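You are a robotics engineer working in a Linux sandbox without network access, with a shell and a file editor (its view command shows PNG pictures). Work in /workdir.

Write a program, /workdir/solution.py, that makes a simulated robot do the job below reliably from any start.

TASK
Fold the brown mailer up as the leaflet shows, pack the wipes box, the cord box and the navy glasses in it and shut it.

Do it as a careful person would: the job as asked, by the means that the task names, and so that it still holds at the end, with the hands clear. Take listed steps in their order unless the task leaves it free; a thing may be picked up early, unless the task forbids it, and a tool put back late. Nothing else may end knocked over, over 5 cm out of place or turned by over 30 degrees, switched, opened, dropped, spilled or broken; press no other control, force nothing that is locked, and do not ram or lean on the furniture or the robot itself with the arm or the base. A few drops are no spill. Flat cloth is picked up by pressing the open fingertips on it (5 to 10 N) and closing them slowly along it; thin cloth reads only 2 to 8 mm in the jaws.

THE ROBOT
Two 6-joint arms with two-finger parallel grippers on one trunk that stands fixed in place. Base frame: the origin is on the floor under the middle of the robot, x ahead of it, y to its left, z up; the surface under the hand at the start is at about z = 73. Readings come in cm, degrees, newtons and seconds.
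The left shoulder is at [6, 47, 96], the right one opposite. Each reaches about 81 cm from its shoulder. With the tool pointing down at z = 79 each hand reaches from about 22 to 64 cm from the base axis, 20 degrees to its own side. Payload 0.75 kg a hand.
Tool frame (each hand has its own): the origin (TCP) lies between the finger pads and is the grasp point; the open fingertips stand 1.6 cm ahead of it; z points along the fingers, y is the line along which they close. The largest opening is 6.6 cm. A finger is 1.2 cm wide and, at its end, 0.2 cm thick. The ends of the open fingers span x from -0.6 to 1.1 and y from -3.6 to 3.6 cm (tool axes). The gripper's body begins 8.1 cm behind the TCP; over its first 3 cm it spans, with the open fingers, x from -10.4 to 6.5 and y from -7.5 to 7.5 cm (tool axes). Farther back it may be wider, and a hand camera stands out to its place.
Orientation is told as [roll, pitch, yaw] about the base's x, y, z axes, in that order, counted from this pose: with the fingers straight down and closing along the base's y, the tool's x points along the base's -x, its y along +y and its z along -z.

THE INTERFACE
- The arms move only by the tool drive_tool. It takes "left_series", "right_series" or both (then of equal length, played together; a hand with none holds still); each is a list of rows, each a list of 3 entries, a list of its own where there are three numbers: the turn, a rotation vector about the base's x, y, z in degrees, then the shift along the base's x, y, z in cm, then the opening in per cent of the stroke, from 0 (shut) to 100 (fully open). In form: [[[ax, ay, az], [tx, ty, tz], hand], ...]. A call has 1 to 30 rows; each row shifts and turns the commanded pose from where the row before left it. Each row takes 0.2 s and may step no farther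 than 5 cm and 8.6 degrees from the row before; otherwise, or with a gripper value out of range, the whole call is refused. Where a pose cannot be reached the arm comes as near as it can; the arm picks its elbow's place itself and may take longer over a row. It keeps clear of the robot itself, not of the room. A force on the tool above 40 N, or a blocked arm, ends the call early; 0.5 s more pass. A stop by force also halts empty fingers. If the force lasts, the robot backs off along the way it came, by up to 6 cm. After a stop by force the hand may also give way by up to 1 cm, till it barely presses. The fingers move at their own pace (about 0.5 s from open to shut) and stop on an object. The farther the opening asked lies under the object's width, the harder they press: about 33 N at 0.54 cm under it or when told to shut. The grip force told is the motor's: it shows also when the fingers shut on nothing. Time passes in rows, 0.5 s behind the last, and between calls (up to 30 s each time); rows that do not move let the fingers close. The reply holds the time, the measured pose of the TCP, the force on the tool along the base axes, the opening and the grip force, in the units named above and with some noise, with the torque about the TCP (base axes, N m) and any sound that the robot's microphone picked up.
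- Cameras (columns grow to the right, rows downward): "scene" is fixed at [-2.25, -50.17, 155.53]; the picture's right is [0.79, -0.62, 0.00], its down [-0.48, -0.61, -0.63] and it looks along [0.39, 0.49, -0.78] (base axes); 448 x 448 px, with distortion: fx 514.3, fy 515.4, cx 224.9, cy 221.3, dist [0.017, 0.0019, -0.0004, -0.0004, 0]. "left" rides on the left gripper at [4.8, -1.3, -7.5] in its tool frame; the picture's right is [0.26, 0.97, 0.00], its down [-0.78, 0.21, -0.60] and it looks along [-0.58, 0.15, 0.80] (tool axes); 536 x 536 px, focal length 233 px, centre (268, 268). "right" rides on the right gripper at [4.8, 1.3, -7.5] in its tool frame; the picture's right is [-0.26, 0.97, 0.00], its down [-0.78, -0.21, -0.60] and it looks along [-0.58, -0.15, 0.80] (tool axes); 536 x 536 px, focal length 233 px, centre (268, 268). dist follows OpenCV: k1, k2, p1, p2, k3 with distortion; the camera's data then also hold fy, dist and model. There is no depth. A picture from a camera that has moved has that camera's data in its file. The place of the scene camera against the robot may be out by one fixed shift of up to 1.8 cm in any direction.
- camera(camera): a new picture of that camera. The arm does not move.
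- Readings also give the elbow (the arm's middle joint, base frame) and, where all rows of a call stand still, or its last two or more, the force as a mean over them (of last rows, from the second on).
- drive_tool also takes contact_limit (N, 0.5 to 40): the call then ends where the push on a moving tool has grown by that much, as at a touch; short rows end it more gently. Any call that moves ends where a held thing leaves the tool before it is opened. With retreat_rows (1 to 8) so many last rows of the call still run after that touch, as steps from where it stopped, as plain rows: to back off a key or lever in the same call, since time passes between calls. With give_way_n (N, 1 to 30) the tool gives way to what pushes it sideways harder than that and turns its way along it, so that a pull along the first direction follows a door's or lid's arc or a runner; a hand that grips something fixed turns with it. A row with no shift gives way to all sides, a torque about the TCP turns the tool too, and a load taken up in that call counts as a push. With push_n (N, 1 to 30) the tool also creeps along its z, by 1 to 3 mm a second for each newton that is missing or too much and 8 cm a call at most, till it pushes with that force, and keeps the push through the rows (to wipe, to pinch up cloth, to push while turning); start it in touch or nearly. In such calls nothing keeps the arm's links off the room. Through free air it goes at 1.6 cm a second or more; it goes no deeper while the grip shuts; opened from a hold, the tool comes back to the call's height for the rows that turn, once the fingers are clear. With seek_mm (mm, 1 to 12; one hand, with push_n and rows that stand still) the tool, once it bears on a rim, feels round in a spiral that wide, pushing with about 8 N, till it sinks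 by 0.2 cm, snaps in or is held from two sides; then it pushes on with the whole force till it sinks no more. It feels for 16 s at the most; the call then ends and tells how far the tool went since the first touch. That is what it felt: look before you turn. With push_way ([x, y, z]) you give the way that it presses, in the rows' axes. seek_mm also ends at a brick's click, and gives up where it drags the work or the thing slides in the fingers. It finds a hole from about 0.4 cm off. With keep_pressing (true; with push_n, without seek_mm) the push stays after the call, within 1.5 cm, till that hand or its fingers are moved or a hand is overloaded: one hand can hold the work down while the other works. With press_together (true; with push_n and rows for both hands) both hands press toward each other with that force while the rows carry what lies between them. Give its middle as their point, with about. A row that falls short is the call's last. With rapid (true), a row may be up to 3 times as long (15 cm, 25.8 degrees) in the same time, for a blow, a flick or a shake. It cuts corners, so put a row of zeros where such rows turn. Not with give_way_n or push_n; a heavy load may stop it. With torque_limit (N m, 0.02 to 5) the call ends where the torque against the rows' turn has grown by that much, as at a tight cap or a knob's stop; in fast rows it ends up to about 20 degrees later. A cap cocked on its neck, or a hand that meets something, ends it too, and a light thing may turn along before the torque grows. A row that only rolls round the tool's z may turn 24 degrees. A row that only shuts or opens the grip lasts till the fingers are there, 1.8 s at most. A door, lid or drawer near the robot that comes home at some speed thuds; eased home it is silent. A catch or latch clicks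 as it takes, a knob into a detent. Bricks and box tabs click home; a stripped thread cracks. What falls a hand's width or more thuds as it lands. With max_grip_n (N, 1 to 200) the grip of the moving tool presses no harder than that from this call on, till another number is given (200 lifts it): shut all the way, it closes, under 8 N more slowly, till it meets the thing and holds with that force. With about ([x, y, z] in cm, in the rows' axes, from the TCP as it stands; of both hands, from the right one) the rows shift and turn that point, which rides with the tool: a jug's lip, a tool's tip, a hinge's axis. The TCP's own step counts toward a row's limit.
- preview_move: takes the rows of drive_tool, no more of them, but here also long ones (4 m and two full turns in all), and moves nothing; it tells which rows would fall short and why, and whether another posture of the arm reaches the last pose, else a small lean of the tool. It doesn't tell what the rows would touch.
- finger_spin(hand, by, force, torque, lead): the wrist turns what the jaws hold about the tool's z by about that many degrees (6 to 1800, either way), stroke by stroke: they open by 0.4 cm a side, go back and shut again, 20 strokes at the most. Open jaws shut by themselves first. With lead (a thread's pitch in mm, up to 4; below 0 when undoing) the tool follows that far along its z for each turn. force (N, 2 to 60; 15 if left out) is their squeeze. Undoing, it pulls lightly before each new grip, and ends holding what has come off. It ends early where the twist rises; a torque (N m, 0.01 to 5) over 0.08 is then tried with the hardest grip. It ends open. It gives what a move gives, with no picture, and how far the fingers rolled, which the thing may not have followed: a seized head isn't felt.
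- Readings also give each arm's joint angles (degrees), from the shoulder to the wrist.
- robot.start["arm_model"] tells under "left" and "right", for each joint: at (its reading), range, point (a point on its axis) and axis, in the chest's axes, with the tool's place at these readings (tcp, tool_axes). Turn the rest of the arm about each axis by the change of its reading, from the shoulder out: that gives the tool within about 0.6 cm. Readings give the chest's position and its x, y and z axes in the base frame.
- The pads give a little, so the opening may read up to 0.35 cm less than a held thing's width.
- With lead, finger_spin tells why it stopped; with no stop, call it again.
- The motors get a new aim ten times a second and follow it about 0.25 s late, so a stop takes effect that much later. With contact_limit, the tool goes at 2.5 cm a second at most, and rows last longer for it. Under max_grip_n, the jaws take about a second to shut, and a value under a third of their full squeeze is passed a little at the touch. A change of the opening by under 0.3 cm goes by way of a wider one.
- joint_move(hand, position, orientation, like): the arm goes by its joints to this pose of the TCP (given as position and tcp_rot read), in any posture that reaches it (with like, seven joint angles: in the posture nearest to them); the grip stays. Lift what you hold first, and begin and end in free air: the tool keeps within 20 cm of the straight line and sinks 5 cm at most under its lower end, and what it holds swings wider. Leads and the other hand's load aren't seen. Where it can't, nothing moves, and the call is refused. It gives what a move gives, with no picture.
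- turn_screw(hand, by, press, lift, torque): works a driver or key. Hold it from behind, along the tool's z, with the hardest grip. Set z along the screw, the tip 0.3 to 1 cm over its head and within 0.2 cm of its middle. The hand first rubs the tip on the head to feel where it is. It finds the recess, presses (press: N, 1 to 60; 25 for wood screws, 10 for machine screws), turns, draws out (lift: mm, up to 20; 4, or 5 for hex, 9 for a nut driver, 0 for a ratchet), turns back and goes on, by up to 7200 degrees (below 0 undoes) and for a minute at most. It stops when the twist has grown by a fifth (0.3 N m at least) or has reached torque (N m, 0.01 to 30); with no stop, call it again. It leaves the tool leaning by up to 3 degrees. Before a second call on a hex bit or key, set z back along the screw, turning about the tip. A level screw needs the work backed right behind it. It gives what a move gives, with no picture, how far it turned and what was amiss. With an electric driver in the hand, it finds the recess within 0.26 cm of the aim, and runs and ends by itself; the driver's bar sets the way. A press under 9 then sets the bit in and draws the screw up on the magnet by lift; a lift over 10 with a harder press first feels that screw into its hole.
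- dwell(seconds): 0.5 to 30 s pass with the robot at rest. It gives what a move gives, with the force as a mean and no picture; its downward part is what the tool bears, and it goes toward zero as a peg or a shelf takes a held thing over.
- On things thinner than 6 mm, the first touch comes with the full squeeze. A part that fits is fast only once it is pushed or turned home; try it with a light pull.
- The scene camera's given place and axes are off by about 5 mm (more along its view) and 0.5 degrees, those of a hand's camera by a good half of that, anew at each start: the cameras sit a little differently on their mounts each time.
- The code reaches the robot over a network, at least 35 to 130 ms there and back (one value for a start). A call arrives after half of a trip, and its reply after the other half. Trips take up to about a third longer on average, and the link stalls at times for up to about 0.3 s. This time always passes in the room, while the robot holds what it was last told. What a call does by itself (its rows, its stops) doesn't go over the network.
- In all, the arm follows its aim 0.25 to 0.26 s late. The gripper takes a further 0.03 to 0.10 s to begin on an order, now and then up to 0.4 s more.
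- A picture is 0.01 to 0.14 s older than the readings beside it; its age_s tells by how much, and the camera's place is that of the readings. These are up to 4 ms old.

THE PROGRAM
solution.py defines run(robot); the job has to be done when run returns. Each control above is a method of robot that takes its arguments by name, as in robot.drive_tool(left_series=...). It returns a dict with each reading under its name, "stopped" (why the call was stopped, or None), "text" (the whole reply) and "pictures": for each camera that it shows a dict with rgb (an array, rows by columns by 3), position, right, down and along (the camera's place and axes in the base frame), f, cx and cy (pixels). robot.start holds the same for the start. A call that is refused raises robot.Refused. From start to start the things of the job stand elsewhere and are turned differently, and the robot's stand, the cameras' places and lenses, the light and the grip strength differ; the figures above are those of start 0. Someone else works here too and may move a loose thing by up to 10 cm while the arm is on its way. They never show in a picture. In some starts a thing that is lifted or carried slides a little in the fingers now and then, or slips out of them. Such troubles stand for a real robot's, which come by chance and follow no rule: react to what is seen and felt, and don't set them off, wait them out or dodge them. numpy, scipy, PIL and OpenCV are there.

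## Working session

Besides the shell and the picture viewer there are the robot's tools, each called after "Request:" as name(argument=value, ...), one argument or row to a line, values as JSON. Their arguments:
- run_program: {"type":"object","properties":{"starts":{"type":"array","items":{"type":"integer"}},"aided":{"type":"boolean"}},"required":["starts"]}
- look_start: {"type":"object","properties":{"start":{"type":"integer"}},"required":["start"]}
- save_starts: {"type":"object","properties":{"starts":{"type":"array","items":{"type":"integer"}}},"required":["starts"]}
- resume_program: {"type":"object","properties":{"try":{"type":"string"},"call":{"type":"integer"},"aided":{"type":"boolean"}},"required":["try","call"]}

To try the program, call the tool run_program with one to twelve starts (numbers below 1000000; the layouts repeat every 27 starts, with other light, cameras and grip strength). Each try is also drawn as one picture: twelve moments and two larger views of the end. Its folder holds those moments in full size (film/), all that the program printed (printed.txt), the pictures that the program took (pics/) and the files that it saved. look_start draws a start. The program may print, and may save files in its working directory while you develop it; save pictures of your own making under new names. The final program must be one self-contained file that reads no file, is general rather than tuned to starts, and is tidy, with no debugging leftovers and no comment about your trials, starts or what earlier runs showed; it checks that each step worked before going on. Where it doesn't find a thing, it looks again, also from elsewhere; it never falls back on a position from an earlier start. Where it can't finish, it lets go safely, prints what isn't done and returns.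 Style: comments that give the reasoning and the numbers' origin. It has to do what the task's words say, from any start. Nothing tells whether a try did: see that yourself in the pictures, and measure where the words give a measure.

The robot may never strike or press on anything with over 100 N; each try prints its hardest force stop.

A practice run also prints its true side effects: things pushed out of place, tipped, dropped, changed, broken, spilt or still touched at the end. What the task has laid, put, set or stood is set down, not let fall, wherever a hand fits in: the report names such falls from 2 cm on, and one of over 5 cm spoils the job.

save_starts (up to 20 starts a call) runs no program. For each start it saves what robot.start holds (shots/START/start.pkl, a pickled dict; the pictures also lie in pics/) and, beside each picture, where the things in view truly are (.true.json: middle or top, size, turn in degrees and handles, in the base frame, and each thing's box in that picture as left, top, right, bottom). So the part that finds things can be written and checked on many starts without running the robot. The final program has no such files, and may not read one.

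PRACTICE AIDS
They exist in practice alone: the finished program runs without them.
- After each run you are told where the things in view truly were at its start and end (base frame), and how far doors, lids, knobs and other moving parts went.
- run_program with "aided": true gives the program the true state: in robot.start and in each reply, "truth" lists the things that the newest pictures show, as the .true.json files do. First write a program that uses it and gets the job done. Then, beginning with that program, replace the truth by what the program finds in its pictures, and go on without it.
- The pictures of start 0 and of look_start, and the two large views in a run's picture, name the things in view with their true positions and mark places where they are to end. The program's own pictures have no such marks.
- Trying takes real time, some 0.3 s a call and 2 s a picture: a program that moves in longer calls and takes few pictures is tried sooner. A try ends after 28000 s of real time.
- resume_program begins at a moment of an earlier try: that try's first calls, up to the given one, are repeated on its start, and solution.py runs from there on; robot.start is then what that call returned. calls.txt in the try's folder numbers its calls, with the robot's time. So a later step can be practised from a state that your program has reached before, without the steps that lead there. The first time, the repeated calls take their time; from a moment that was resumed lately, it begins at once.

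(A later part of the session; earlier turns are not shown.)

Request:
run_program(
  starts=[1,3,8,11,13,21,25],
  aided=true,
)

```text
start 1: the program ran to its end; ended at 336 s after 169 calls; force stops 0; side effects: none; picture: runs/070_start1/film.png
truly, at the start (base frame, cm): brown mailer middle [31.5, 7.3, 73.1], turned -117.0 degrees; wipes box middle [56.3, -20.2, 73.8], turned 22.0 degrees; brown mailer inside top [31.9, 7.1, 73.3], turned -117.0 degrees; cord box middle [53.8, 30.1, 73.8], turned 8.0 degrees; navy glasses middle [35.1, -21.1, 74.3], turned -18.0 degrees; navy glasses right temple middle [34.9, -20.1, 73.8], turned to 87.6 degrees (shut 88.0, open 0.0); brown mailer right lid wing middle [41.1, -10.0, 73.1], turned to 0.0 degrees (shut 90.0, open 0.0); navy glasses left temple middle [35.8, -20.3, 73.2], turned to 85.0 degrees (shut 85.0, open 0.0); brown mailer right back ear middle [33.4, -6.9, 73.1], turned to 0.0 degrees (shut 90.0, open 0.0); brown mailer lid middle [46.2, -0.2, 73.1], turned to -0.0 degrees (shut 90.0, open 0.0); brown mailer right wall top middle [24.0, -7.4, 73.1], turned to -0.0 degrees (shut 90.0, open 0.0); brown mailer right inner wall middle [22.5, -10.4, 73.1], turned to -0.0 degrees (shut 90.0, open 0.0); brown mailer right outer wall middle [25.6, -4.3, 73.1], turned to -0.0 degrees (shut 90.0, open 0.0); brown mailer left outer wall middle [37.4, 18.9, 73.1], turned to -0.0 degrees (shut 90.0, open 0.0); brown mailer left front ear middle [29.6, 21.5, 73.1], turned to -0.0 degrees (shut 90.0, open 0.0); brown mailer tuck flap middle [53.1, -3.7, 73.1], turned to -0.0 degrees (shut 90.0, open 0.0)
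truly, at the end (base frame, cm): brown mailer middle [33.9, 1.2, 73.2], turned -47.0 degrees; wipes box middle [56.3, -20.2, 73.8], turned 22.0 degrees; brown mailer inside top [34.2, 1.5, 73.3], turned -47.0 degrees; cord box middle [53.8, 30.1, 73.8], turned 8.0 degrees; navy glasses middle [28.7, -27.0, 74.3], turned -16.0 degrees; brown mailer left lid wing middle [37.1, 19.1, 79.3], turned to 1.1 degrees (shut 90.0, open 0.0); brown mailer right inner wall middle [47.4, -13.4, 73.2], turned to 0.5 degrees (shut 90.0, open 0.0); brown mailer right wall top middle [45.1, -10.9, 73.2], turned to 0.9 degrees (shut 90.0, open 0.0); brown mailer left back ear middle [31.7, 15.2, 74.5], turned to 0.3 degrees (shut 90.0, open 0.0); brown mailer right front ear middle [37.5, -11.5, 76.0], turned to -0.5 degrees (shut 90.0, open 0.0); brown mailer right outer wall middle [42.7, -8.4, 73.1], turned to -0.0 degrees (shut 90.0, open 0.0); brown mailer left inner wall middle [20.4, 15.8, 73.2], turned to -0.0 degrees (shut 90.0, open 0.0); brown mailer right back ear middle [47.7, -2.1, 74.5], turned to 0.0 degrees (shut 90.0, open 0.0); brown mailer left wall top middle [22.7, 13.3, 73.2], turned to 0.4 degrees (shut 90.0, open 0.0); brown mailer right lid wing middle [52.0, 2.9, 79.3], turned to 0.1 degrees (shut 90.0, open 0.0); brown mailer left outer wall middle [25.1, 10.8, 73.2], turned to -0.0 degrees (shut 90.0, open 0.0)
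truly, parts that move: navy glasses right temple turns from 88 (shut) to 0 (open) degrees: 87.6 at the start, 87.6 to 87.6 on the way, 87.6 at the end; brown mailer right lid wing turns from 90 (shut) to 0 (open) degrees: 0 at the start, 0 to 0.2 on the way, 0.1 at the end; navy glasses left temple turns from 85 (shut) to 0 (open) degrees: 85 at the start, 85 to 85 on the way, 85 at the end; brown mailer right back ear turns from 90 (shut) to 0 (open) degrees: 0 at the start, -0.1 to 0.3 on the way, 0 at the end; brown mailer lid turns from 90 (shut) to 0 (open) degrees: -0 at the start, -0 to 42.9 on the way, 17.3 at the end; brown mailer right wall top turns from 90 (shut) to 0 (open) degrees: -0 at the start, -0.4 to 0.9 on the way, 0.9 at the end; brown mailer right inner wall turns from 90 (shut) to 0 (open) degrees: -0 at the start, -0.3 to 0.5 on the way, 0.5 at the end; brown mailer right outer wall turns from 90 (shut) to 0 (open) degrees: -0 at the start, -0.8 to 3.8 on the way, -0 at the end
ABORT an arm was stopped 336s real 467s; crease_back(1,) 1 !

start 3: the program ran to its end; ended at 402 s after 224 calls; force stops 0; side effects: none; picture: runs/070_start3/film.png
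truly, at the start (base frame, cm): brown mailer middle [27.5, -12.6, 73.1], turned -57.0 degrees; wipes box middle [51.7, -40.2, 73.8], turned -166.0 degrees; brown mailer inside top [27.8, -12.4, 73.3], turned -57.0 degrees; navy glasses middle [34.6, -40.8, 74.3], turned -25.0 degrees; brown mailer left back ear middle [28.0, 1.7, 73.1], turned to 0.0 degrees (shut 90.0, open 0.0); brown mailer left outer wall middle [20.4, -1.7, 73.1], turned to -0.0 degrees (shut 90.0, open 0.0); brown mailer back wall middle [34.5, -8.1, 73.1], turned to -0.0 degrees (shut 90.0, open 0.0); brown mailer left lid wing middle [35.3, 5.5, 73.1], turned to 0.0 degrees (shut 90.0, open 0.0); brown mailer left wall top middle [18.5, 1.2, 73.1], turned to -0.0 degrees (shut 90.0, open 0.0); brown mailer lid middle [41.3, -3.7, 73.1], turned to -0.0 degrees (shut 90.0, open 0.0); brown mailer left inner wall middle [16.7, 4.1, 73.1], turned to -0.0 degrees (shut 90.0, open 0.0); brown mailer front wall middle [20.5, -17.1, 73.1], turned to 0.0 degrees (shut 90.0, open 0.0); navy glasses right temple middle [34.5, -39.8, 73.8], turned to 87.6 degrees (shut 88.0, open 0.0); brown mailer tuck flap middle [47.8, 0.5, 73.1], turned to -0.0 degrees (shut 90.0, open 0.0); navy glasses left temple middle [35.4, -40.2, 73.2], turned to 85.0 degrees (shut 85.0, open 0.0); brown mailer right back ear middle [40.7, -18.1, 73.1], turned to 0.0 degrees (shut 90.0, open 0.0)
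truly, at the end (base frame, cm): brown mailer middle [48.0, -2.8, 73.2], turned -91.0 degrees; wipes box middle [51.7, -40.2, 73.8], turned -166.0 degrees; brown mailer inside top [48.4, -2.8, 73.3], turned -91.0 degrees; cord box middle [56.7, 16.0, 73.8], turned 63.0 degrees; navy glasses middle [34.6, -40.8, 74.3], turned -25.0 degrees; brown mailer left lid wing middle [62.5, 8.0, 79.5], turned to 0.2 degrees (shut 90.0, open 0.0); brown mailer right lid wing middle [62.2, -14.1, 79.5], turned to 0.1 degrees (shut 90.0, open 0.0); brown mailer left front ear middle [42.5, 9.0, 76.1], turned to 1.3 degrees (shut 90.0, open 0.0); brown mailer right front ear middle [42.1, -14.5, 76.1], turned to -1.3 degrees (shut 90.0, open 0.0); brown mailer left inner wall middle [48.3, 17.0, 73.2], turned to 0.6 degrees (shut 90.0, open 0.0); brown mailer right inner wall middle [47.7, -22.7, 73.2], turned to -0.0 degrees (shut 90.0, open 0.0); brown mailer left wall top middle [48.2, 13.6, 73.2], turned to -0.6 degrees (shut 90.0, open 0.0); brown mailer right wall top middle [47.8, -19.3, 73.2], turned to 0.5 degrees (shut 90.0, open 0.0); brown mailer left back ear middle [56.0, 8.8, 74.6], turned to 0.2 degrees (shut 90.0, open 0.0); brown mailer right back ear middle [55.6, -14.7, 74.6], turned to 0.2 degrees (shut 90.0, open 0.0); brown mailer left outer wall middle [48.2, 10.2, 73.2], turned to 0.1 degrees (shut 90.0, open 0.0)
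truly, parts that move: brown mailer left back ear turns from 90 (shut) to 0 (open) degrees: 0 at the start, -0.1 to 0.2 on the way, 0.2 at the end; brown mailer left outer wall turns from 90 (shut) to 0 (open) degrees: -0 at the start, -0 to 3.5 on the way, 0.1 at the end; brown mailer back wall turns from 90 (shut) to 0 (open) degrees: -0 at the start, -0 to 67.4 on the way, 27.8 at the end; brown mailer left lid wing turns from 90 (shut) to 0 (open) degrees: 0 at the start, 0 to 0.2 on the way, 0.2 at the end; brown mailer left wall top turns from 90 (shut) to 0 (open) degrees: -0 at the start, -0.7 to 0.5 on the way, -0.6 at the end; brown mailer lid turns from 90 (shut) to 0 (open) degrees: -0 at the start, -0 to 40.7 on the way, 16.1 at the end; brown mailer left inner wall turns from 90 (shut) to 0 (open) degrees: -0 at the start, -0 to 0.8 on the way, 0.6 at the end; brown mailer front wall turns from 90 (shut) to 0 (open) degrees: 0 at the start, 0 to 140.3 on the way, 79.5 at the end
ABORT could not crease back 401s real 558s; drag(31.3, -3) 1 ! crease_back(-1,) 1 ! crease_back(-1,) 2 ! crease_back(-1,) 3 !

start 8: the program ran to its end; ended at 334 s after 175 calls; force stops 0; side effects: order box right inner is still touched; picture: runs/070_start8/film.png
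truly, at the start (base frame, cm): brown mailer middle [30.4, -3.4, 73.1], turned -73.0 degrees; wipes box middle [55.4, -19.9, 73.8], turned 40.0 degrees; brown mailer inside top [30.7, -3.3, 73.3], turned -73.0 degrees; cord box middle [46.8, 27.8, 73.8], turned 165.0 degrees; navy glasses middle [40.0, -29.7, 74.3], turned 19.0 degrees; brown mailer left back ear middle [34.7, 10.2, 73.1], turned to 0.0 degrees (shut 90.0, open 0.0); brown mailer back wall middle [38.3, -1.0, 73.1], turned to -0.0 degrees (shut 90.0, open 0.0); brown mailer right wall top middle [35.2, -19.2, 73.1], turned to -0.0 degrees (shut 90.0, open 0.0); brown mailer left outer wall middle [26.6, 9.0, 73.1], turned to -0.0 degrees (shut 90.0, open 0.0); brown mailer right outer wall middle [34.2, -15.8, 73.1], turned to -0.0 degrees (shut 90.0, open 0.0); brown mailer right inner wall middle [36.2, -22.4, 73.1], turned to -0.0 degrees (shut 90.0, open 0.0); brown mailer left lid wing middle [42.9, 11.9, 73.1], turned to 0.0 degrees (shut 90.0, open 0.0); brown mailer right back ear middle [41.6, -12.3, 73.1], turned to 0.0 degrees (shut 90.0, open 0.0); brown mailer left wall top middle [25.5, 12.4, 73.1], turned to -0.0 degrees (shut 90.0, open 0.0); navy glasses right temple middle [39.2, -29.0, 73.8], turned to 87.6 degrees (shut 88.0, open 0.0); brown mailer lid middle [46.1, 1.4, 73.1], turned to -0.0 degrees (shut 90.0, open 0.0)
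truly, at the end (base frame, cm): brown mailer middle [43.8, 2.7, 73.2], turned -85.0 degrees; wipes box middle [55.4, -19.9, 73.8], turned 40.0 degrees; brown mailer inside top [44.2, 2.7, 73.3], turned -85.0 degrees; cord box middle [46.9, 28.1, 73.8], turned 167.0 degrees; navy glasses middle [40.0, -29.7, 74.3], turned 19.0 degrees; brown mailer right front ear middle [39.2, -9.5, 76.1], turned to -0.5 degrees (shut 90.0, open 0.0); brown mailer right inner wall middle [45.5, -17.1, 73.1], turned to 1.4 degrees (shut 90.0, open 0.0); brown mailer right wall top middle [45.2, -13.7, 73.1], turned to -1.4 degrees (shut 90.0, open 0.0); brown mailer right outer wall middle [44.9, -10.3, 73.2], turned to 0.0 degrees (shut 90.0, open 0.0); navy glasses left temple middle [40.1, -28.7, 73.2], turned to 85.0 degrees (shut 85.0, open 0.0); navy glasses right temple middle [39.2, -29.0, 73.8], turned to 87.6 degrees (shut 88.0, open 0.0); brown mailer left lid wing middle [49.1, 14.2, 84.2], turned to -0.0 degrees (shut 90.0, open 0.0); brown mailer right back ear middle [50.7, -8.5, 76.1], turned to -1.4 degrees (shut 90.0, open 0.0); brown mailer right lid wing middle [51.1, -7.7, 84.2], turned to -0.0 degrees (shut 90.0, open 0.0); brown mailer front wall middle [38.2, 2.2, 76.2], turned to 81.9 degrees (shut 90.0, open 0.0); brown mailer tuck flap middle [49.5, 3.2, 92.0], turned to 1.5 degrees (shut 90.0, open 0.0)
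truly, parts that move: brown mailer left back ear turns from 90 (shut) to 0 (open) degrees: 0 at the start, -1 to 0.3 on the way, -1 at the end; brown mailer back wall turns from 90 (shut) to 0 (open) degrees: -0 at the start, -0 to 67.1 on the way, 24 at the end; brown mailer right wall top turns from 90 (shut) to 0 (open) degrees: -0 at the start, -4.6 to 0.7 on the way, -1.4 at the end; brown mailer left outer wall turns from 90 (shut) to 0 (open) degrees: -0 at the start, -0.1 to 3.7 on the way, 2.2 at the end; brown mailer right outer wall turns from 90 (shut) to 0 (open) degrees: -0 at the start, -0.3 to 4.2 on the way, 0 at the end; brown mailer right inner wall turns from 90 (shut) to 0 (open) degrees: -0 at the start, -0.1 to 4.3 on the way, 1.4 at the end; brown mailer left lid wing turns from 90 (shut) to 0 (open) degrees: 0 at the start, 0 to 9 on the way, -0 at the end; brown mailer right back ear turns from 90 (shut) to 0 (open) degrees: 0 at the start, -1.4 to 0.4 on the way, -1.4 at the end
ABORT could not crease back 334s real 513s; crease_back(1,) 1 crease_back(1,) 2 crease_back(1,) 3

start 11: the program ran to its end; ended at 314 s after 162 calls; force stops 0; side effects: none; picture: runs/070_start11/film.png
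truly, at the start (base frame, cm): brown mailer middle [33.2, -4.8, 73.1], turned -96.0 degrees; wipes box middle [50.6, -30.5, 73.8], turned 26.0 degrees; brown mailer inside top [33.6, -4.8, 73.3], turned -96.0 degrees; cord box middle [65.1, 10.6, 73.8], turned 89.0 degrees; navy glasses middle [34.5, -35.0, 74.3], turned 31.0 degrees; navy glasses right temple middle [33.6, -34.5, 73.8], turned to 87.6 degrees (shut 88.0, open 0.0); navy glasses left temple middle [34.4, -34.0, 73.2], turned to 85.0 degrees (shut 85.0, open 0.0); brown mailer left outer wall middle [34.6, 8.2, 73.1], turned to -0.0 degrees (shut 90.0, open 0.0); brown mailer left back ear middle [42.6, 6.1, 73.1], turned to 0.0 degrees (shut 90.0, open 0.0); brown mailer left wall top middle [34.9, 11.6, 73.1], turned to -0.0 degrees (shut 90.0, open 0.0); brown mailer back wall middle [41.5, -5.6, 73.1], turned to -0.0 degrees (shut 90.0, open 0.0); brown mailer left front ear middle [26.3, 7.8, 73.1], turned to -0.0 degrees (shut 90.0, open 0.0); brown mailer front wall middle [25.0, -3.9, 73.1], turned to -0.0 degrees (shut 90.0, open 0.0); brown mailer left inner wall middle [35.3, 15.0, 73.1], turned to -0.0 degrees (shut 90.0, open 0.0); brown mailer right inner wall middle [31.2, -24.6, 73.1], turned to -0.0 degrees (shut 90.0, open 0.0); sun stick middle [31.3, -51.5, 74.2], turned -94.0 degrees
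truly, at the end (base frame, cm): brown mailer middle [32.2, -2.9, 73.1], turned -41.0 degrees; wipes box middle [50.6, -30.5, 73.8], turned 26.0 degrees; brown mailer inside top [32.5, -2.6, 73.3], turned -41.0 degrees; cord box middle [65.1, 10.6, 73.8], turned 89.0 degrees; navy glasses middle [34.5, -35.0, 74.3], turned 31.0 degrees; brown mailer right lid wing middle [47.9, -1.6, 82.4], turned to 0.1 degrees (shut 90.0, open 0.0); brown mailer left lid wing middle [31.2, 12.7, 82.4], turned to 1.0 degrees (shut 90.0, open 0.0); brown mailer right back ear middle [45.8, -5.2, 75.4], turned to 0.9 degrees (shut 90.0, open 0.0); brown mailer right inner wall middle [47.3, -15.9, 73.2], turned to 0.5 degrees (shut 90.0, open 0.0); brown mailer right wall top middle [44.7, -13.7, 73.2], turned to -0.5 degrees (shut 90.0, open 0.0); brown mailer tuck flap middle [41.3, 7.6, 89.7], turned to 1.4 degrees (shut 90.0, open 0.0); brown mailer right outer wall middle [42.1, -11.4, 73.2], turned to 0.1 degrees (shut 90.0, open 0.0); brown mailer right front ear middle [37.3, -15.0, 76.1], turned to -7.1 degrees (shut 90.0, open 0.0); brown mailer left back ear middle [28.0, 10.2, 75.4], turned to 0.3 degrees (shut 90.0, open 0.0); brown mailer lid middle [39.5, 5.6, 82.5], turned to 21.8 degrees (shut 90.0, open 0.0); brown mailer back wall middle [37.0, 2.6, 75.5], turned to 47.3 degrees (shut 90.0, open 0.0)
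truly, parts that move: navy glasses right temple turns from 88 (shut) to 0 (open) degrees: 87.6 at the start, 87.6 to 87.6 on the way, 87.6 at the end; navy glasses left temple turns from 85 (shut) to 0 (open) degrees: 85 at the start, 85 to 85 on the way, 85 at the end; brown mailer left outer wall turns from 90 (shut) to 0 (open) degrees: -0 at the start, -0 to 3.5 on the way, 0 at the end; brown mailer left back ear turns from 90 (shut) to 0 (open) degrees: 0 at the start, -0.1 to 0.4 on the way, 0.3 at the end; brown mailer left wall top turns from 90 (shut) to 0 (open) degrees: -0 at the start, -0 to 0.7 on the way, 0.3 at the end; brown mailer back wall turns from 90 (shut) to 0 (open) degrees: -0 at the start, -0 to 79.1 on the way, 47.3 at the end; brown mailer left front ear turns from 90 (shut) to 0 (open) degrees: -0 at the start, -20.1 to 0.1 on the way, -7.1 at the end; brown mailer front wall turns from 90 (shut) to 0 (open) degrees: -0 at the start, -0 to 146.8 on the way, 83.1 at the end
ABORT an arm was stopped 314s real 461s; halted crease_back(1,) 1 halted !

start 13: the program ran to its end; ended at 79 s after 57 calls; force stops 0; side effects: none; picture: runs/070_start13/film.png
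truly, at the start (base frame, cm): brown mailer middle [30.9, -3.3, 73.1], turned -117.0 degrees; wipes box middle [65.9, -27.4, 73.8], turned -81.0 degrees; brown mailer inside top [31.3, -3.4, 73.3], turned -117.0 degrees; cord box middle [54.0, 20.9, 73.8], turned -30.0 degrees; navy glasses middle [44.1, -34.1, 74.3], turned -17.0 degrees; brown mailer right lid wing middle [40.6, -20.5, 73.1], turned to 0.0 degrees (shut 90.0, open 0.0); brown mailer right back ear middle [32.9, -17.4, 73.1], turned to 0.0 degrees (shut 90.0, open 0.0); navy glasses right temple middle [43.8, -33.1, 73.8], turned to 87.6 degrees (shut 88.0, open 0.0); brown mailer right wall top middle [23.5, -18.0, 73.1], turned to -0.0 degrees (shut 90.0, open 0.0); brown mailer right outer wall middle [25.0, -14.9, 73.1], turned to -0.0 degrees (shut 90.0, open 0.0); brown mailer right inner wall middle [21.9, -21.0, 73.1], turned to -0.0 degrees (shut 90.0, open 0.0); navy glasses left temple middle [44.8, -33.4, 73.2], turned to 85.0 degrees (shut 85.0, open 0.0); brown mailer lid middle [45.6, -10.7, 73.1], turned to -0.0 degrees (shut 90.0, open 0.0); brown mailer back wall middle [38.3, -7.0, 73.1], turned to -0.0 degrees (shut 90.0, open 0.0); brown mailer tuck flap middle [52.5, -14.2, 73.1], turned to -0.0 degrees (shut 90.0, open 0.0); brown mailer left front ear middle [29.0, 10.9, 73.1], turned to -0.0 degrees (shut 90.0, open 0.0)
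truly, at the end (base frame, cm): brown mailer middle [30.9, -3.3, 73.1], turned -117.0 degrees; wipes box middle [65.9, -27.4, 73.8], turned -81.0 degrees; brown mailer inside top [31.3, -3.4, 73.3], turned -117.0 degrees; cord box middle [54.0, 20.9, 73.8], turned -30.0 degrees; navy glasses middle [44.1, -34.1, 74.3], turned -17.0 degrees; brown mailer left back ear middle [43.5, 3.5, 73.1], turned to 0.0 degrees (shut 90.0, open 0.0); blue tray middle [49.5, -55.0, 74.7], turned -90.0 degrees; brown mailer left wall top middle [38.4, 11.4, 73.1], turned to -0.0 degrees (shut 90.0, open 0.0); brown mailer left outer wall middle [36.8, 8.3, 73.1], turned to -0.0 degrees (shut 90.0, open 0.0); brown mailer left inner wall middle [39.9, 14.5, 73.1], turned to -0.0 degrees (shut 90.0, open 0.0); orange sunglasses middle [34.6, -54.9, 73.9], turned -87.0 degrees; brown mailer left lid wing middle [50.6, -0.9, 73.1], turned to 0.0 degrees (shut 90.0, open 0.0); brown mailer left front ear middle [29.0, 10.9, 73.1], turned to -0.0 degrees (shut 90.0, open 0.0); brown mailer back wall middle [38.3, -7.0, 73.1], turned to -0.0 degrees (shut 90.0, open 0.0); sun stick middle [26.3, -51.5, 74.2], turned -94.0 degrees; navy glasses right temple middle [43.8, -33.1, 73.8], turned to 87.6 degrees (shut 88.0, open 0.0)
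truly, parts that move: brown mailer right lid wing turns from 90 (shut) to 0 (open) degrees: 0 at the start, 0 to 0 on the way, 0 at the end; brown mailer right back ear turns from 90 (shut) to 0 (open) degrees: 0 at the start, 0 to 0 on the way, 0 at the end; navy glasses right temple turns from 88 (shut) to 0 (open) degrees: 87.6 at the start, 87.6 to 87.6 on the way, 87.6 at the end; brown mailer right wall top turns from 90 (shut) to 0 (open) degrees: -0 at the start, -0 to -0 on the way, -0 at the end; brown mailer right outer wall turns from 90 (shut) to 0 (open) degrees: -0 at the start, -0 to -0 on the way, -0 at the end; brown mailer right inner wall turns from 90 (shut) to 0 (open) degrees: -0 at the start, -0 to -0 on the way, -0 at the end; navy glasses left temple turns from 85 (shut) to 0 (open) degrees: 85 at the start, 85 to 85 on the way, 85 at the end; brown mailer lid turns from 90 (shut) to 0 (open) degrees: -0 at the start, -0 to -0 on the way, -0 at the end
ABORT the wipes box was not found 79s real 113s;

start 21: the program ran to its end; ended at 413 s after 230 calls; force stops 0; side effects: none; picture: runs/070_start21/film.png
truly, at the start (base frame, cm): brown mailer middle [27.1, -0.9, 73.1], turned -107.0 degrees; wipes box middle [54.3, -26.0, 73.8], turned -55.0 degrees; brown mailer inside top [27.5, -1.0, 73.3], turned -107.0 degrees; cord box middle [54.0, 27.2, 73.8], turned 122.0 degrees; navy glasses middle [31.2, -33.4, 74.3], turned 30.0 degrees; brown mailer right lid wing middle [39.6, -16.3, 73.1], turned to 0.0 degrees (shut 90.0, open 0.0); brown mailer right back ear middle [31.5, -14.5, 73.1], turned to 0.0 degrees (shut 90.0, open 0.0); navy glasses right temple middle [30.3, -33.0, 73.8], turned to 87.6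 degrees (shut 88.0, open 0.0); navy glasses left temple middle [31.1, -32.5, 73.2], turned to 85.0 degrees (shut 85.0, open 0.0); brown mailer left outer wall middle [31.0, 11.5, 73.1], turned to -0.0 degrees (shut 90.0, open 0.0); brown mailer left back ear middle [38.4, 7.9, 73.1], turned to 0.0 degrees (shut 90.0, open 0.0); brown mailer lid middle [42.8, -5.8, 73.1], turned to -0.0 degrees (shut 90.0, open 0.0); brown mailer left wall top middle [32.0, 14.8, 73.1], turned to -0.0 degrees (shut 90.0, open 0.0); brown mailer tuck flap middle [50.3, -8.0, 73.1], turned to -0.0 degrees (shut 90.0, open 0.0); brown mailer left inner wall middle [33.0, 18.1, 73.1], turned to -0.0 degrees (shut 90.0, open 0.0); brown mailer right wall top middle [22.3, -16.7, 73.1], turned to -0.0 degrees (shut 90.0, open 0.0)
truly, at the end (base frame, cm): brown mailer middle [49.2, -0.3, 73.2], turned -89.0 degrees; wipes box middle [55.0, -26.9, 73.8], turned -58.0 degrees; brown mailer inside top [49.6, -0.3, 73.3], turned -89.0 degrees; cord box middle [54.0, 27.2, 73.8], turned 122.0 degrees; navy glasses middle [31.2, -33.4, 74.3], turned 30.0 degrees; brown mailer right lid wing middle [63.4, -11.1, 79.8], turned to 0.1 degrees (shut 90.0, open 0.0); brown mailer left lid wing middle [63.1, 10.9, 79.8], turned to 1.0 degrees (shut 90.0, open 0.0); brown mailer right inner wall middle [49.4, -20.2, 73.1], turned to 0.7 degrees (shut 90.0, open 0.0); brown mailer right wall top middle [49.4, -16.8, 73.2], turned to -0.7 degrees (shut 90.0, open 0.0); brown mailer left inner wall middle [48.9, 19.6, 73.2], turned to -0.1 degrees (shut 90.0, open 0.0); brown mailer right front ear middle [43.1, -11.8, 76.1], turned to -27.3 degrees (shut 90.0, open 0.0); brown mailer right back ear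 middle [57.1, -11.9, 74.6], turned to 0.2 degrees (shut 90.0, open 0.0); brown mailer left front ear middle [42.8, 11.2, 76.1], turned to -27.2 degrees (shut 90.0, open 0.0); brown mailer left wall top middle [49.0, 16.2, 73.2], turned to 0.3 degrees (shut 90.0, open 0.0); brown mailer left back ear middle [56.8, 11.6, 74.6], turned to 0.2 degrees (shut 90.0, open 0.0); brown mailer right outer wall middle [49.3, -13.3, 73.2], turned to 0.0 degrees (shut 90.0, open 0.0)
truly, parts that move: brown mailer right lid wing turns from 90 (shut) to 0 (open) degrees: 0 at the start, 0 to 0.2 on the way, 0.1 at the end; brown mailer right back ear turns from 90 (shut) to 0 (open) degrees: 0 at the start, -0.1 to 0.4 on the way, 0.2 at the end; navy glasses right temple turns from 88 (shut) to 0 (open) degrees: 87.6 at the start, 87.6 to 87.6 on the way, 87.6 at the end; navy glasses left temple turns from 85 (shut) to 0 (open) degrees: 85 at the start, 85 to 85 on the way, 85 at the end; brown mailer left outer wall turns from 90 (shut) to 0 (open) degrees: -0 at the start, -0.1 to 3.4 on the way, 0 at the end; brown mailer left back ear turns from 90 (shut) to 0 (open) degrees: 0 at the start, -0.1 to 0.3 on the way, 0.2 at the end; brown mailer lid turns from 90 (shut) to 0 (open) degrees: -0 at the start, -0 to 39.7 on the way, 16.5 at the end; brown mailer left wall top turns from 90 (shut) to 0 (open) degrees: -0 at the start, -0 to 0.7 on the way, 0.3 at the end
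ABORT could not crease back 413s real 592s; raise_front(1,) 1 ! ! crease_back(1,) 1 ! crease_back(1,) 2 ! crease_back(1,) 3 !

start 25: the program ran to its end; ended at 397 s after 203 calls; force stops 0; side effects: none; picture: runs/070_start25/film.png
truly, at the start (base frame, cm): brown mailer middle [26.0, 4.2, 73.1], turned -114.0 degrees; wipes box middle [47.3, -28.1, 73.8], turned 171.0 degrees; brown mailer inside top [26.4, 4.1, 73.3], turned -114.0 degrees; cord box middle [53.1, 21.9, 73.8], turned -31.0 degrees; navy glasses middle [31.2, -30.2, 74.3], turned 1.0 degrees; brown mailer left back ear middle [38.2, 11.7, 73.1], turned to 0.0 degrees (shut 90.0, open 0.0); brown mailer left lid wing middle [45.5, 7.7, 73.1], turned to 0.0 degrees (shut 90.0, open 0.0); brown mailer left outer wall middle [31.2, 16.1, 73.1], turned to -0.0 degrees (shut 90.0, open 0.0); brown mailer back wall middle [33.7, 0.9, 73.1], turned to -0.0 degrees (shut 90.0, open 0.0); brown mailer left wall top middle [32.6, 19.3, 73.1], turned to -0.0 degrees (shut 90.0, open 0.0); brown mailer lid middle [41.1, -2.4, 73.1], turned to -0.0 degrees (shut 90.0, open 0.0); brown mailer left inner wall middle [34.0, 22.4, 73.1], turned to -0.0 degrees (shut 90.0, open 0.0); brown mailer tuck flap middle [48.2, -5.5, 73.1], turned to -0.0 degrees (shut 90.0, open 0.0); brown mailer left front ear middle [23.3, 18.2, 73.1], turned to -0.0 degrees (shut 90.0, open 0.0); brown mailer right lid wing middle [36.7, -12.4, 73.1], turned to 0.0 degrees (shut 90.0, open 0.0); brown mailer right back ear middle [28.8, -9.8, 73.1], turned to 0.0 degrees (shut 90.0, open 0.0)
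truly, at the end (base frame, cm): brown mailer middle [41.2, -4.0, 73.1], turned -47.0 degrees; wipes box middle [47.3, -28.1, 73.8], turned 171.0 degrees; brown mailer inside top [41.5, -3.7, 73.3], turned -47.0 degrees; cord box middle [57.8, 22.5, 73.8], turned -21.0 degrees; navy glasses middle [31.2, -30.2, 74.3], turned 1.0 degrees; brown mailer right lid wing middle [55.1, -6.1, 83.6], turned to -0.0 degrees (shut 90.0, open 0.0); brown mailer right front ear middle [45.1, -16.4, 76.1], turned to -8.1 degrees (shut 90.0, open 0.0); brown mailer left lid wing middle [39.9, 9.9, 83.6], turned to 1.4 degrees (shut 90.0, open 0.0); brown mailer right wall top middle [52.5, -16.0, 73.2], turned to -0.2 degrees (shut 90.0, open 0.0); brown mailer right inner wall middle [54.9, -18.5, 73.2], turned to 0.2 degrees (shut 90.0, open 0.0); brown mailer right outer wall middle [50.1, -13.5, 73.2], turned to 0.0 degrees (shut 90.0, open 0.0); brown mailer right back ear middle [54.1, -8.0, 75.8], turned to 0.5 degrees (shut 90.0, open 0.0); brown mailer tuck flap middle [47.8, 2.2, 91.3], turned to 1.3 degrees (shut 90.0, open 0.0); brown mailer lid middle [47.5, 1.9, 83.6], turned to 26.4 degrees (shut 90.0, open 0.0); brown mailer left back ear middle [38.0, 9.1, 75.8], turned to 0.2 degrees (shut 90.0, open 0.0); brown mailer front wall middle [37.3, -7.7, 76.3], turned to 86.2 degrees (shut 90.0, open 0.0)
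truly, parts that move: brown mailer left back ear turns from 90 (shut) to 0 (open) degrees: 0 at the start, -0.1 to 0.4 on the way, 0.2 at the end; brown mailer left lid wing turns from 90 (shut) to 0 (open) degrees: 0 at the start, -0.1 to 1.4 on the way, 1.4 at the end; brown mailer left outer wall turns from 90 (shut) to 0 (open) degrees: -0 at the start, -0 to 3.5 on the way, 0 at the end; brown mailer back wall turns from 90 (shut) to 0 (open) degrees: -0 at the start, -0 to 91.1 on the way, 59.9 at the end; brown mailer left wall top turns from 90 (shut) to 0 (open) degrees: -0 at the start, -0 to 0.6 on the way, 0.3 at the end; brown mailer lid turns from 90 (shut) to 0 (open) degrees: -0 at the start, -0 to 54.4 on the way, 26.4 at the end; brown mailer left inner wall turns from 90 (shut) to 0 (open) degrees: -0 at the start, -0 to -0 on the way, -0 at the end; brown mailer tuck flap turns from 90 (shut) to 0 (open) degrees: -0 at the start, -0 to 10.4 on the way, 1.3 at the end
ABORT an arm was stopped 397s real 594s; drag(31.3, 0) 1 raise_front(1,) 1 halted crease_back(1,) 1 !
```

```bash
cd /workdir && ls src dev && wc -l src/*.py && cat mk r
```

```text
dev:
an.py
c1.py
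c2.py
cal.pkl
cal1.py
cal2.py
cal3.py
chk.py
d_job_059.bak
d_job_060.bak
d_job_065.bak
d_job_066.bak
dry.py
dry2.py
e01.py
e02.py
e03.py
e04.py
e05.py
e06.py
e07.py
e08.py
e09.py
e10.py
e11.py
e12.py
e13.py
e14.py
e15.py
e16.py
e17.py
e18.py
e19.py
e20.py
e21.py
e22.py
e23.py
e24.py
e25.py
e26.py
e27.py
e28.py
e29.py
e30.py
e31.py
e32.py
e33.py
e34.py
e35.py
e36.py
e37.py
e40.py
e50.py
e51.py
ed.py
fit0.py
gen_cal.py
geo.py
layouts.pkl
lib0.py
lib1.py
mask.pkl
mont.py
old
summ.py
t1.py
t10.py
t2.py
t3.py
t4.py
t5.py
t6.py
t7.py
t8.py
t9.py
tr.py
u.py
v0.py
work.pkl
wrap.py

src:
a_core.py
b_model.py
c_1view.py
c_3things.py
d_1hands.py
d_2fold.py
d_3pack.py
d_4shut.py
  337 src/a_core.py
  145 src/b_model.py
  210 src/c_1view.py
  107 src/c_3things.py
  176 src/d_1hands.py
  355 src/d_2fold.py
  213 src/d_3pack.py
  132 src/d_4shut.py
 1675 total
#!/bin/bash
# mk eNN [RUN_START CALL]
cat src/[a-y]_*.py dev/tr.py dev/wrap.py dev/$1.py > solution.py
if [ -n "$2" ]; then python3 - "$2" "$3" >> solution.py <<'Q'
import sys,pickle,glob,base64,zlib
r=(sys.argv[1]+'_*').split('_'); n=int(sys.argv[2])
S=pickle.load(open(glob.glob('runs/%03d_start%s/states.pkl'%(int(r[0]),r[1]))[0],'rb'))
print(f'N0={n}\nSTATE={base64.b64encode(S[n])!r}' if n in S else f'N0={n}')
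if n not in S: print('NO STATE',sorted(S),file=sys.stderr)
Q
fi
python3 -c "compile(open('solution.py').read(),'s','exec')"
#!/bin/bash
# r RUN_START [from-regex] [lines]
f=$(ls runs/$(printf %03d ${1%_*})_start${1#*_}/rep.txt)
sed -n "/${2:-.}/,\$p" $f | grep -v 'look: |$' | head -${3:-30} | cut -c1-${4:-170}
```

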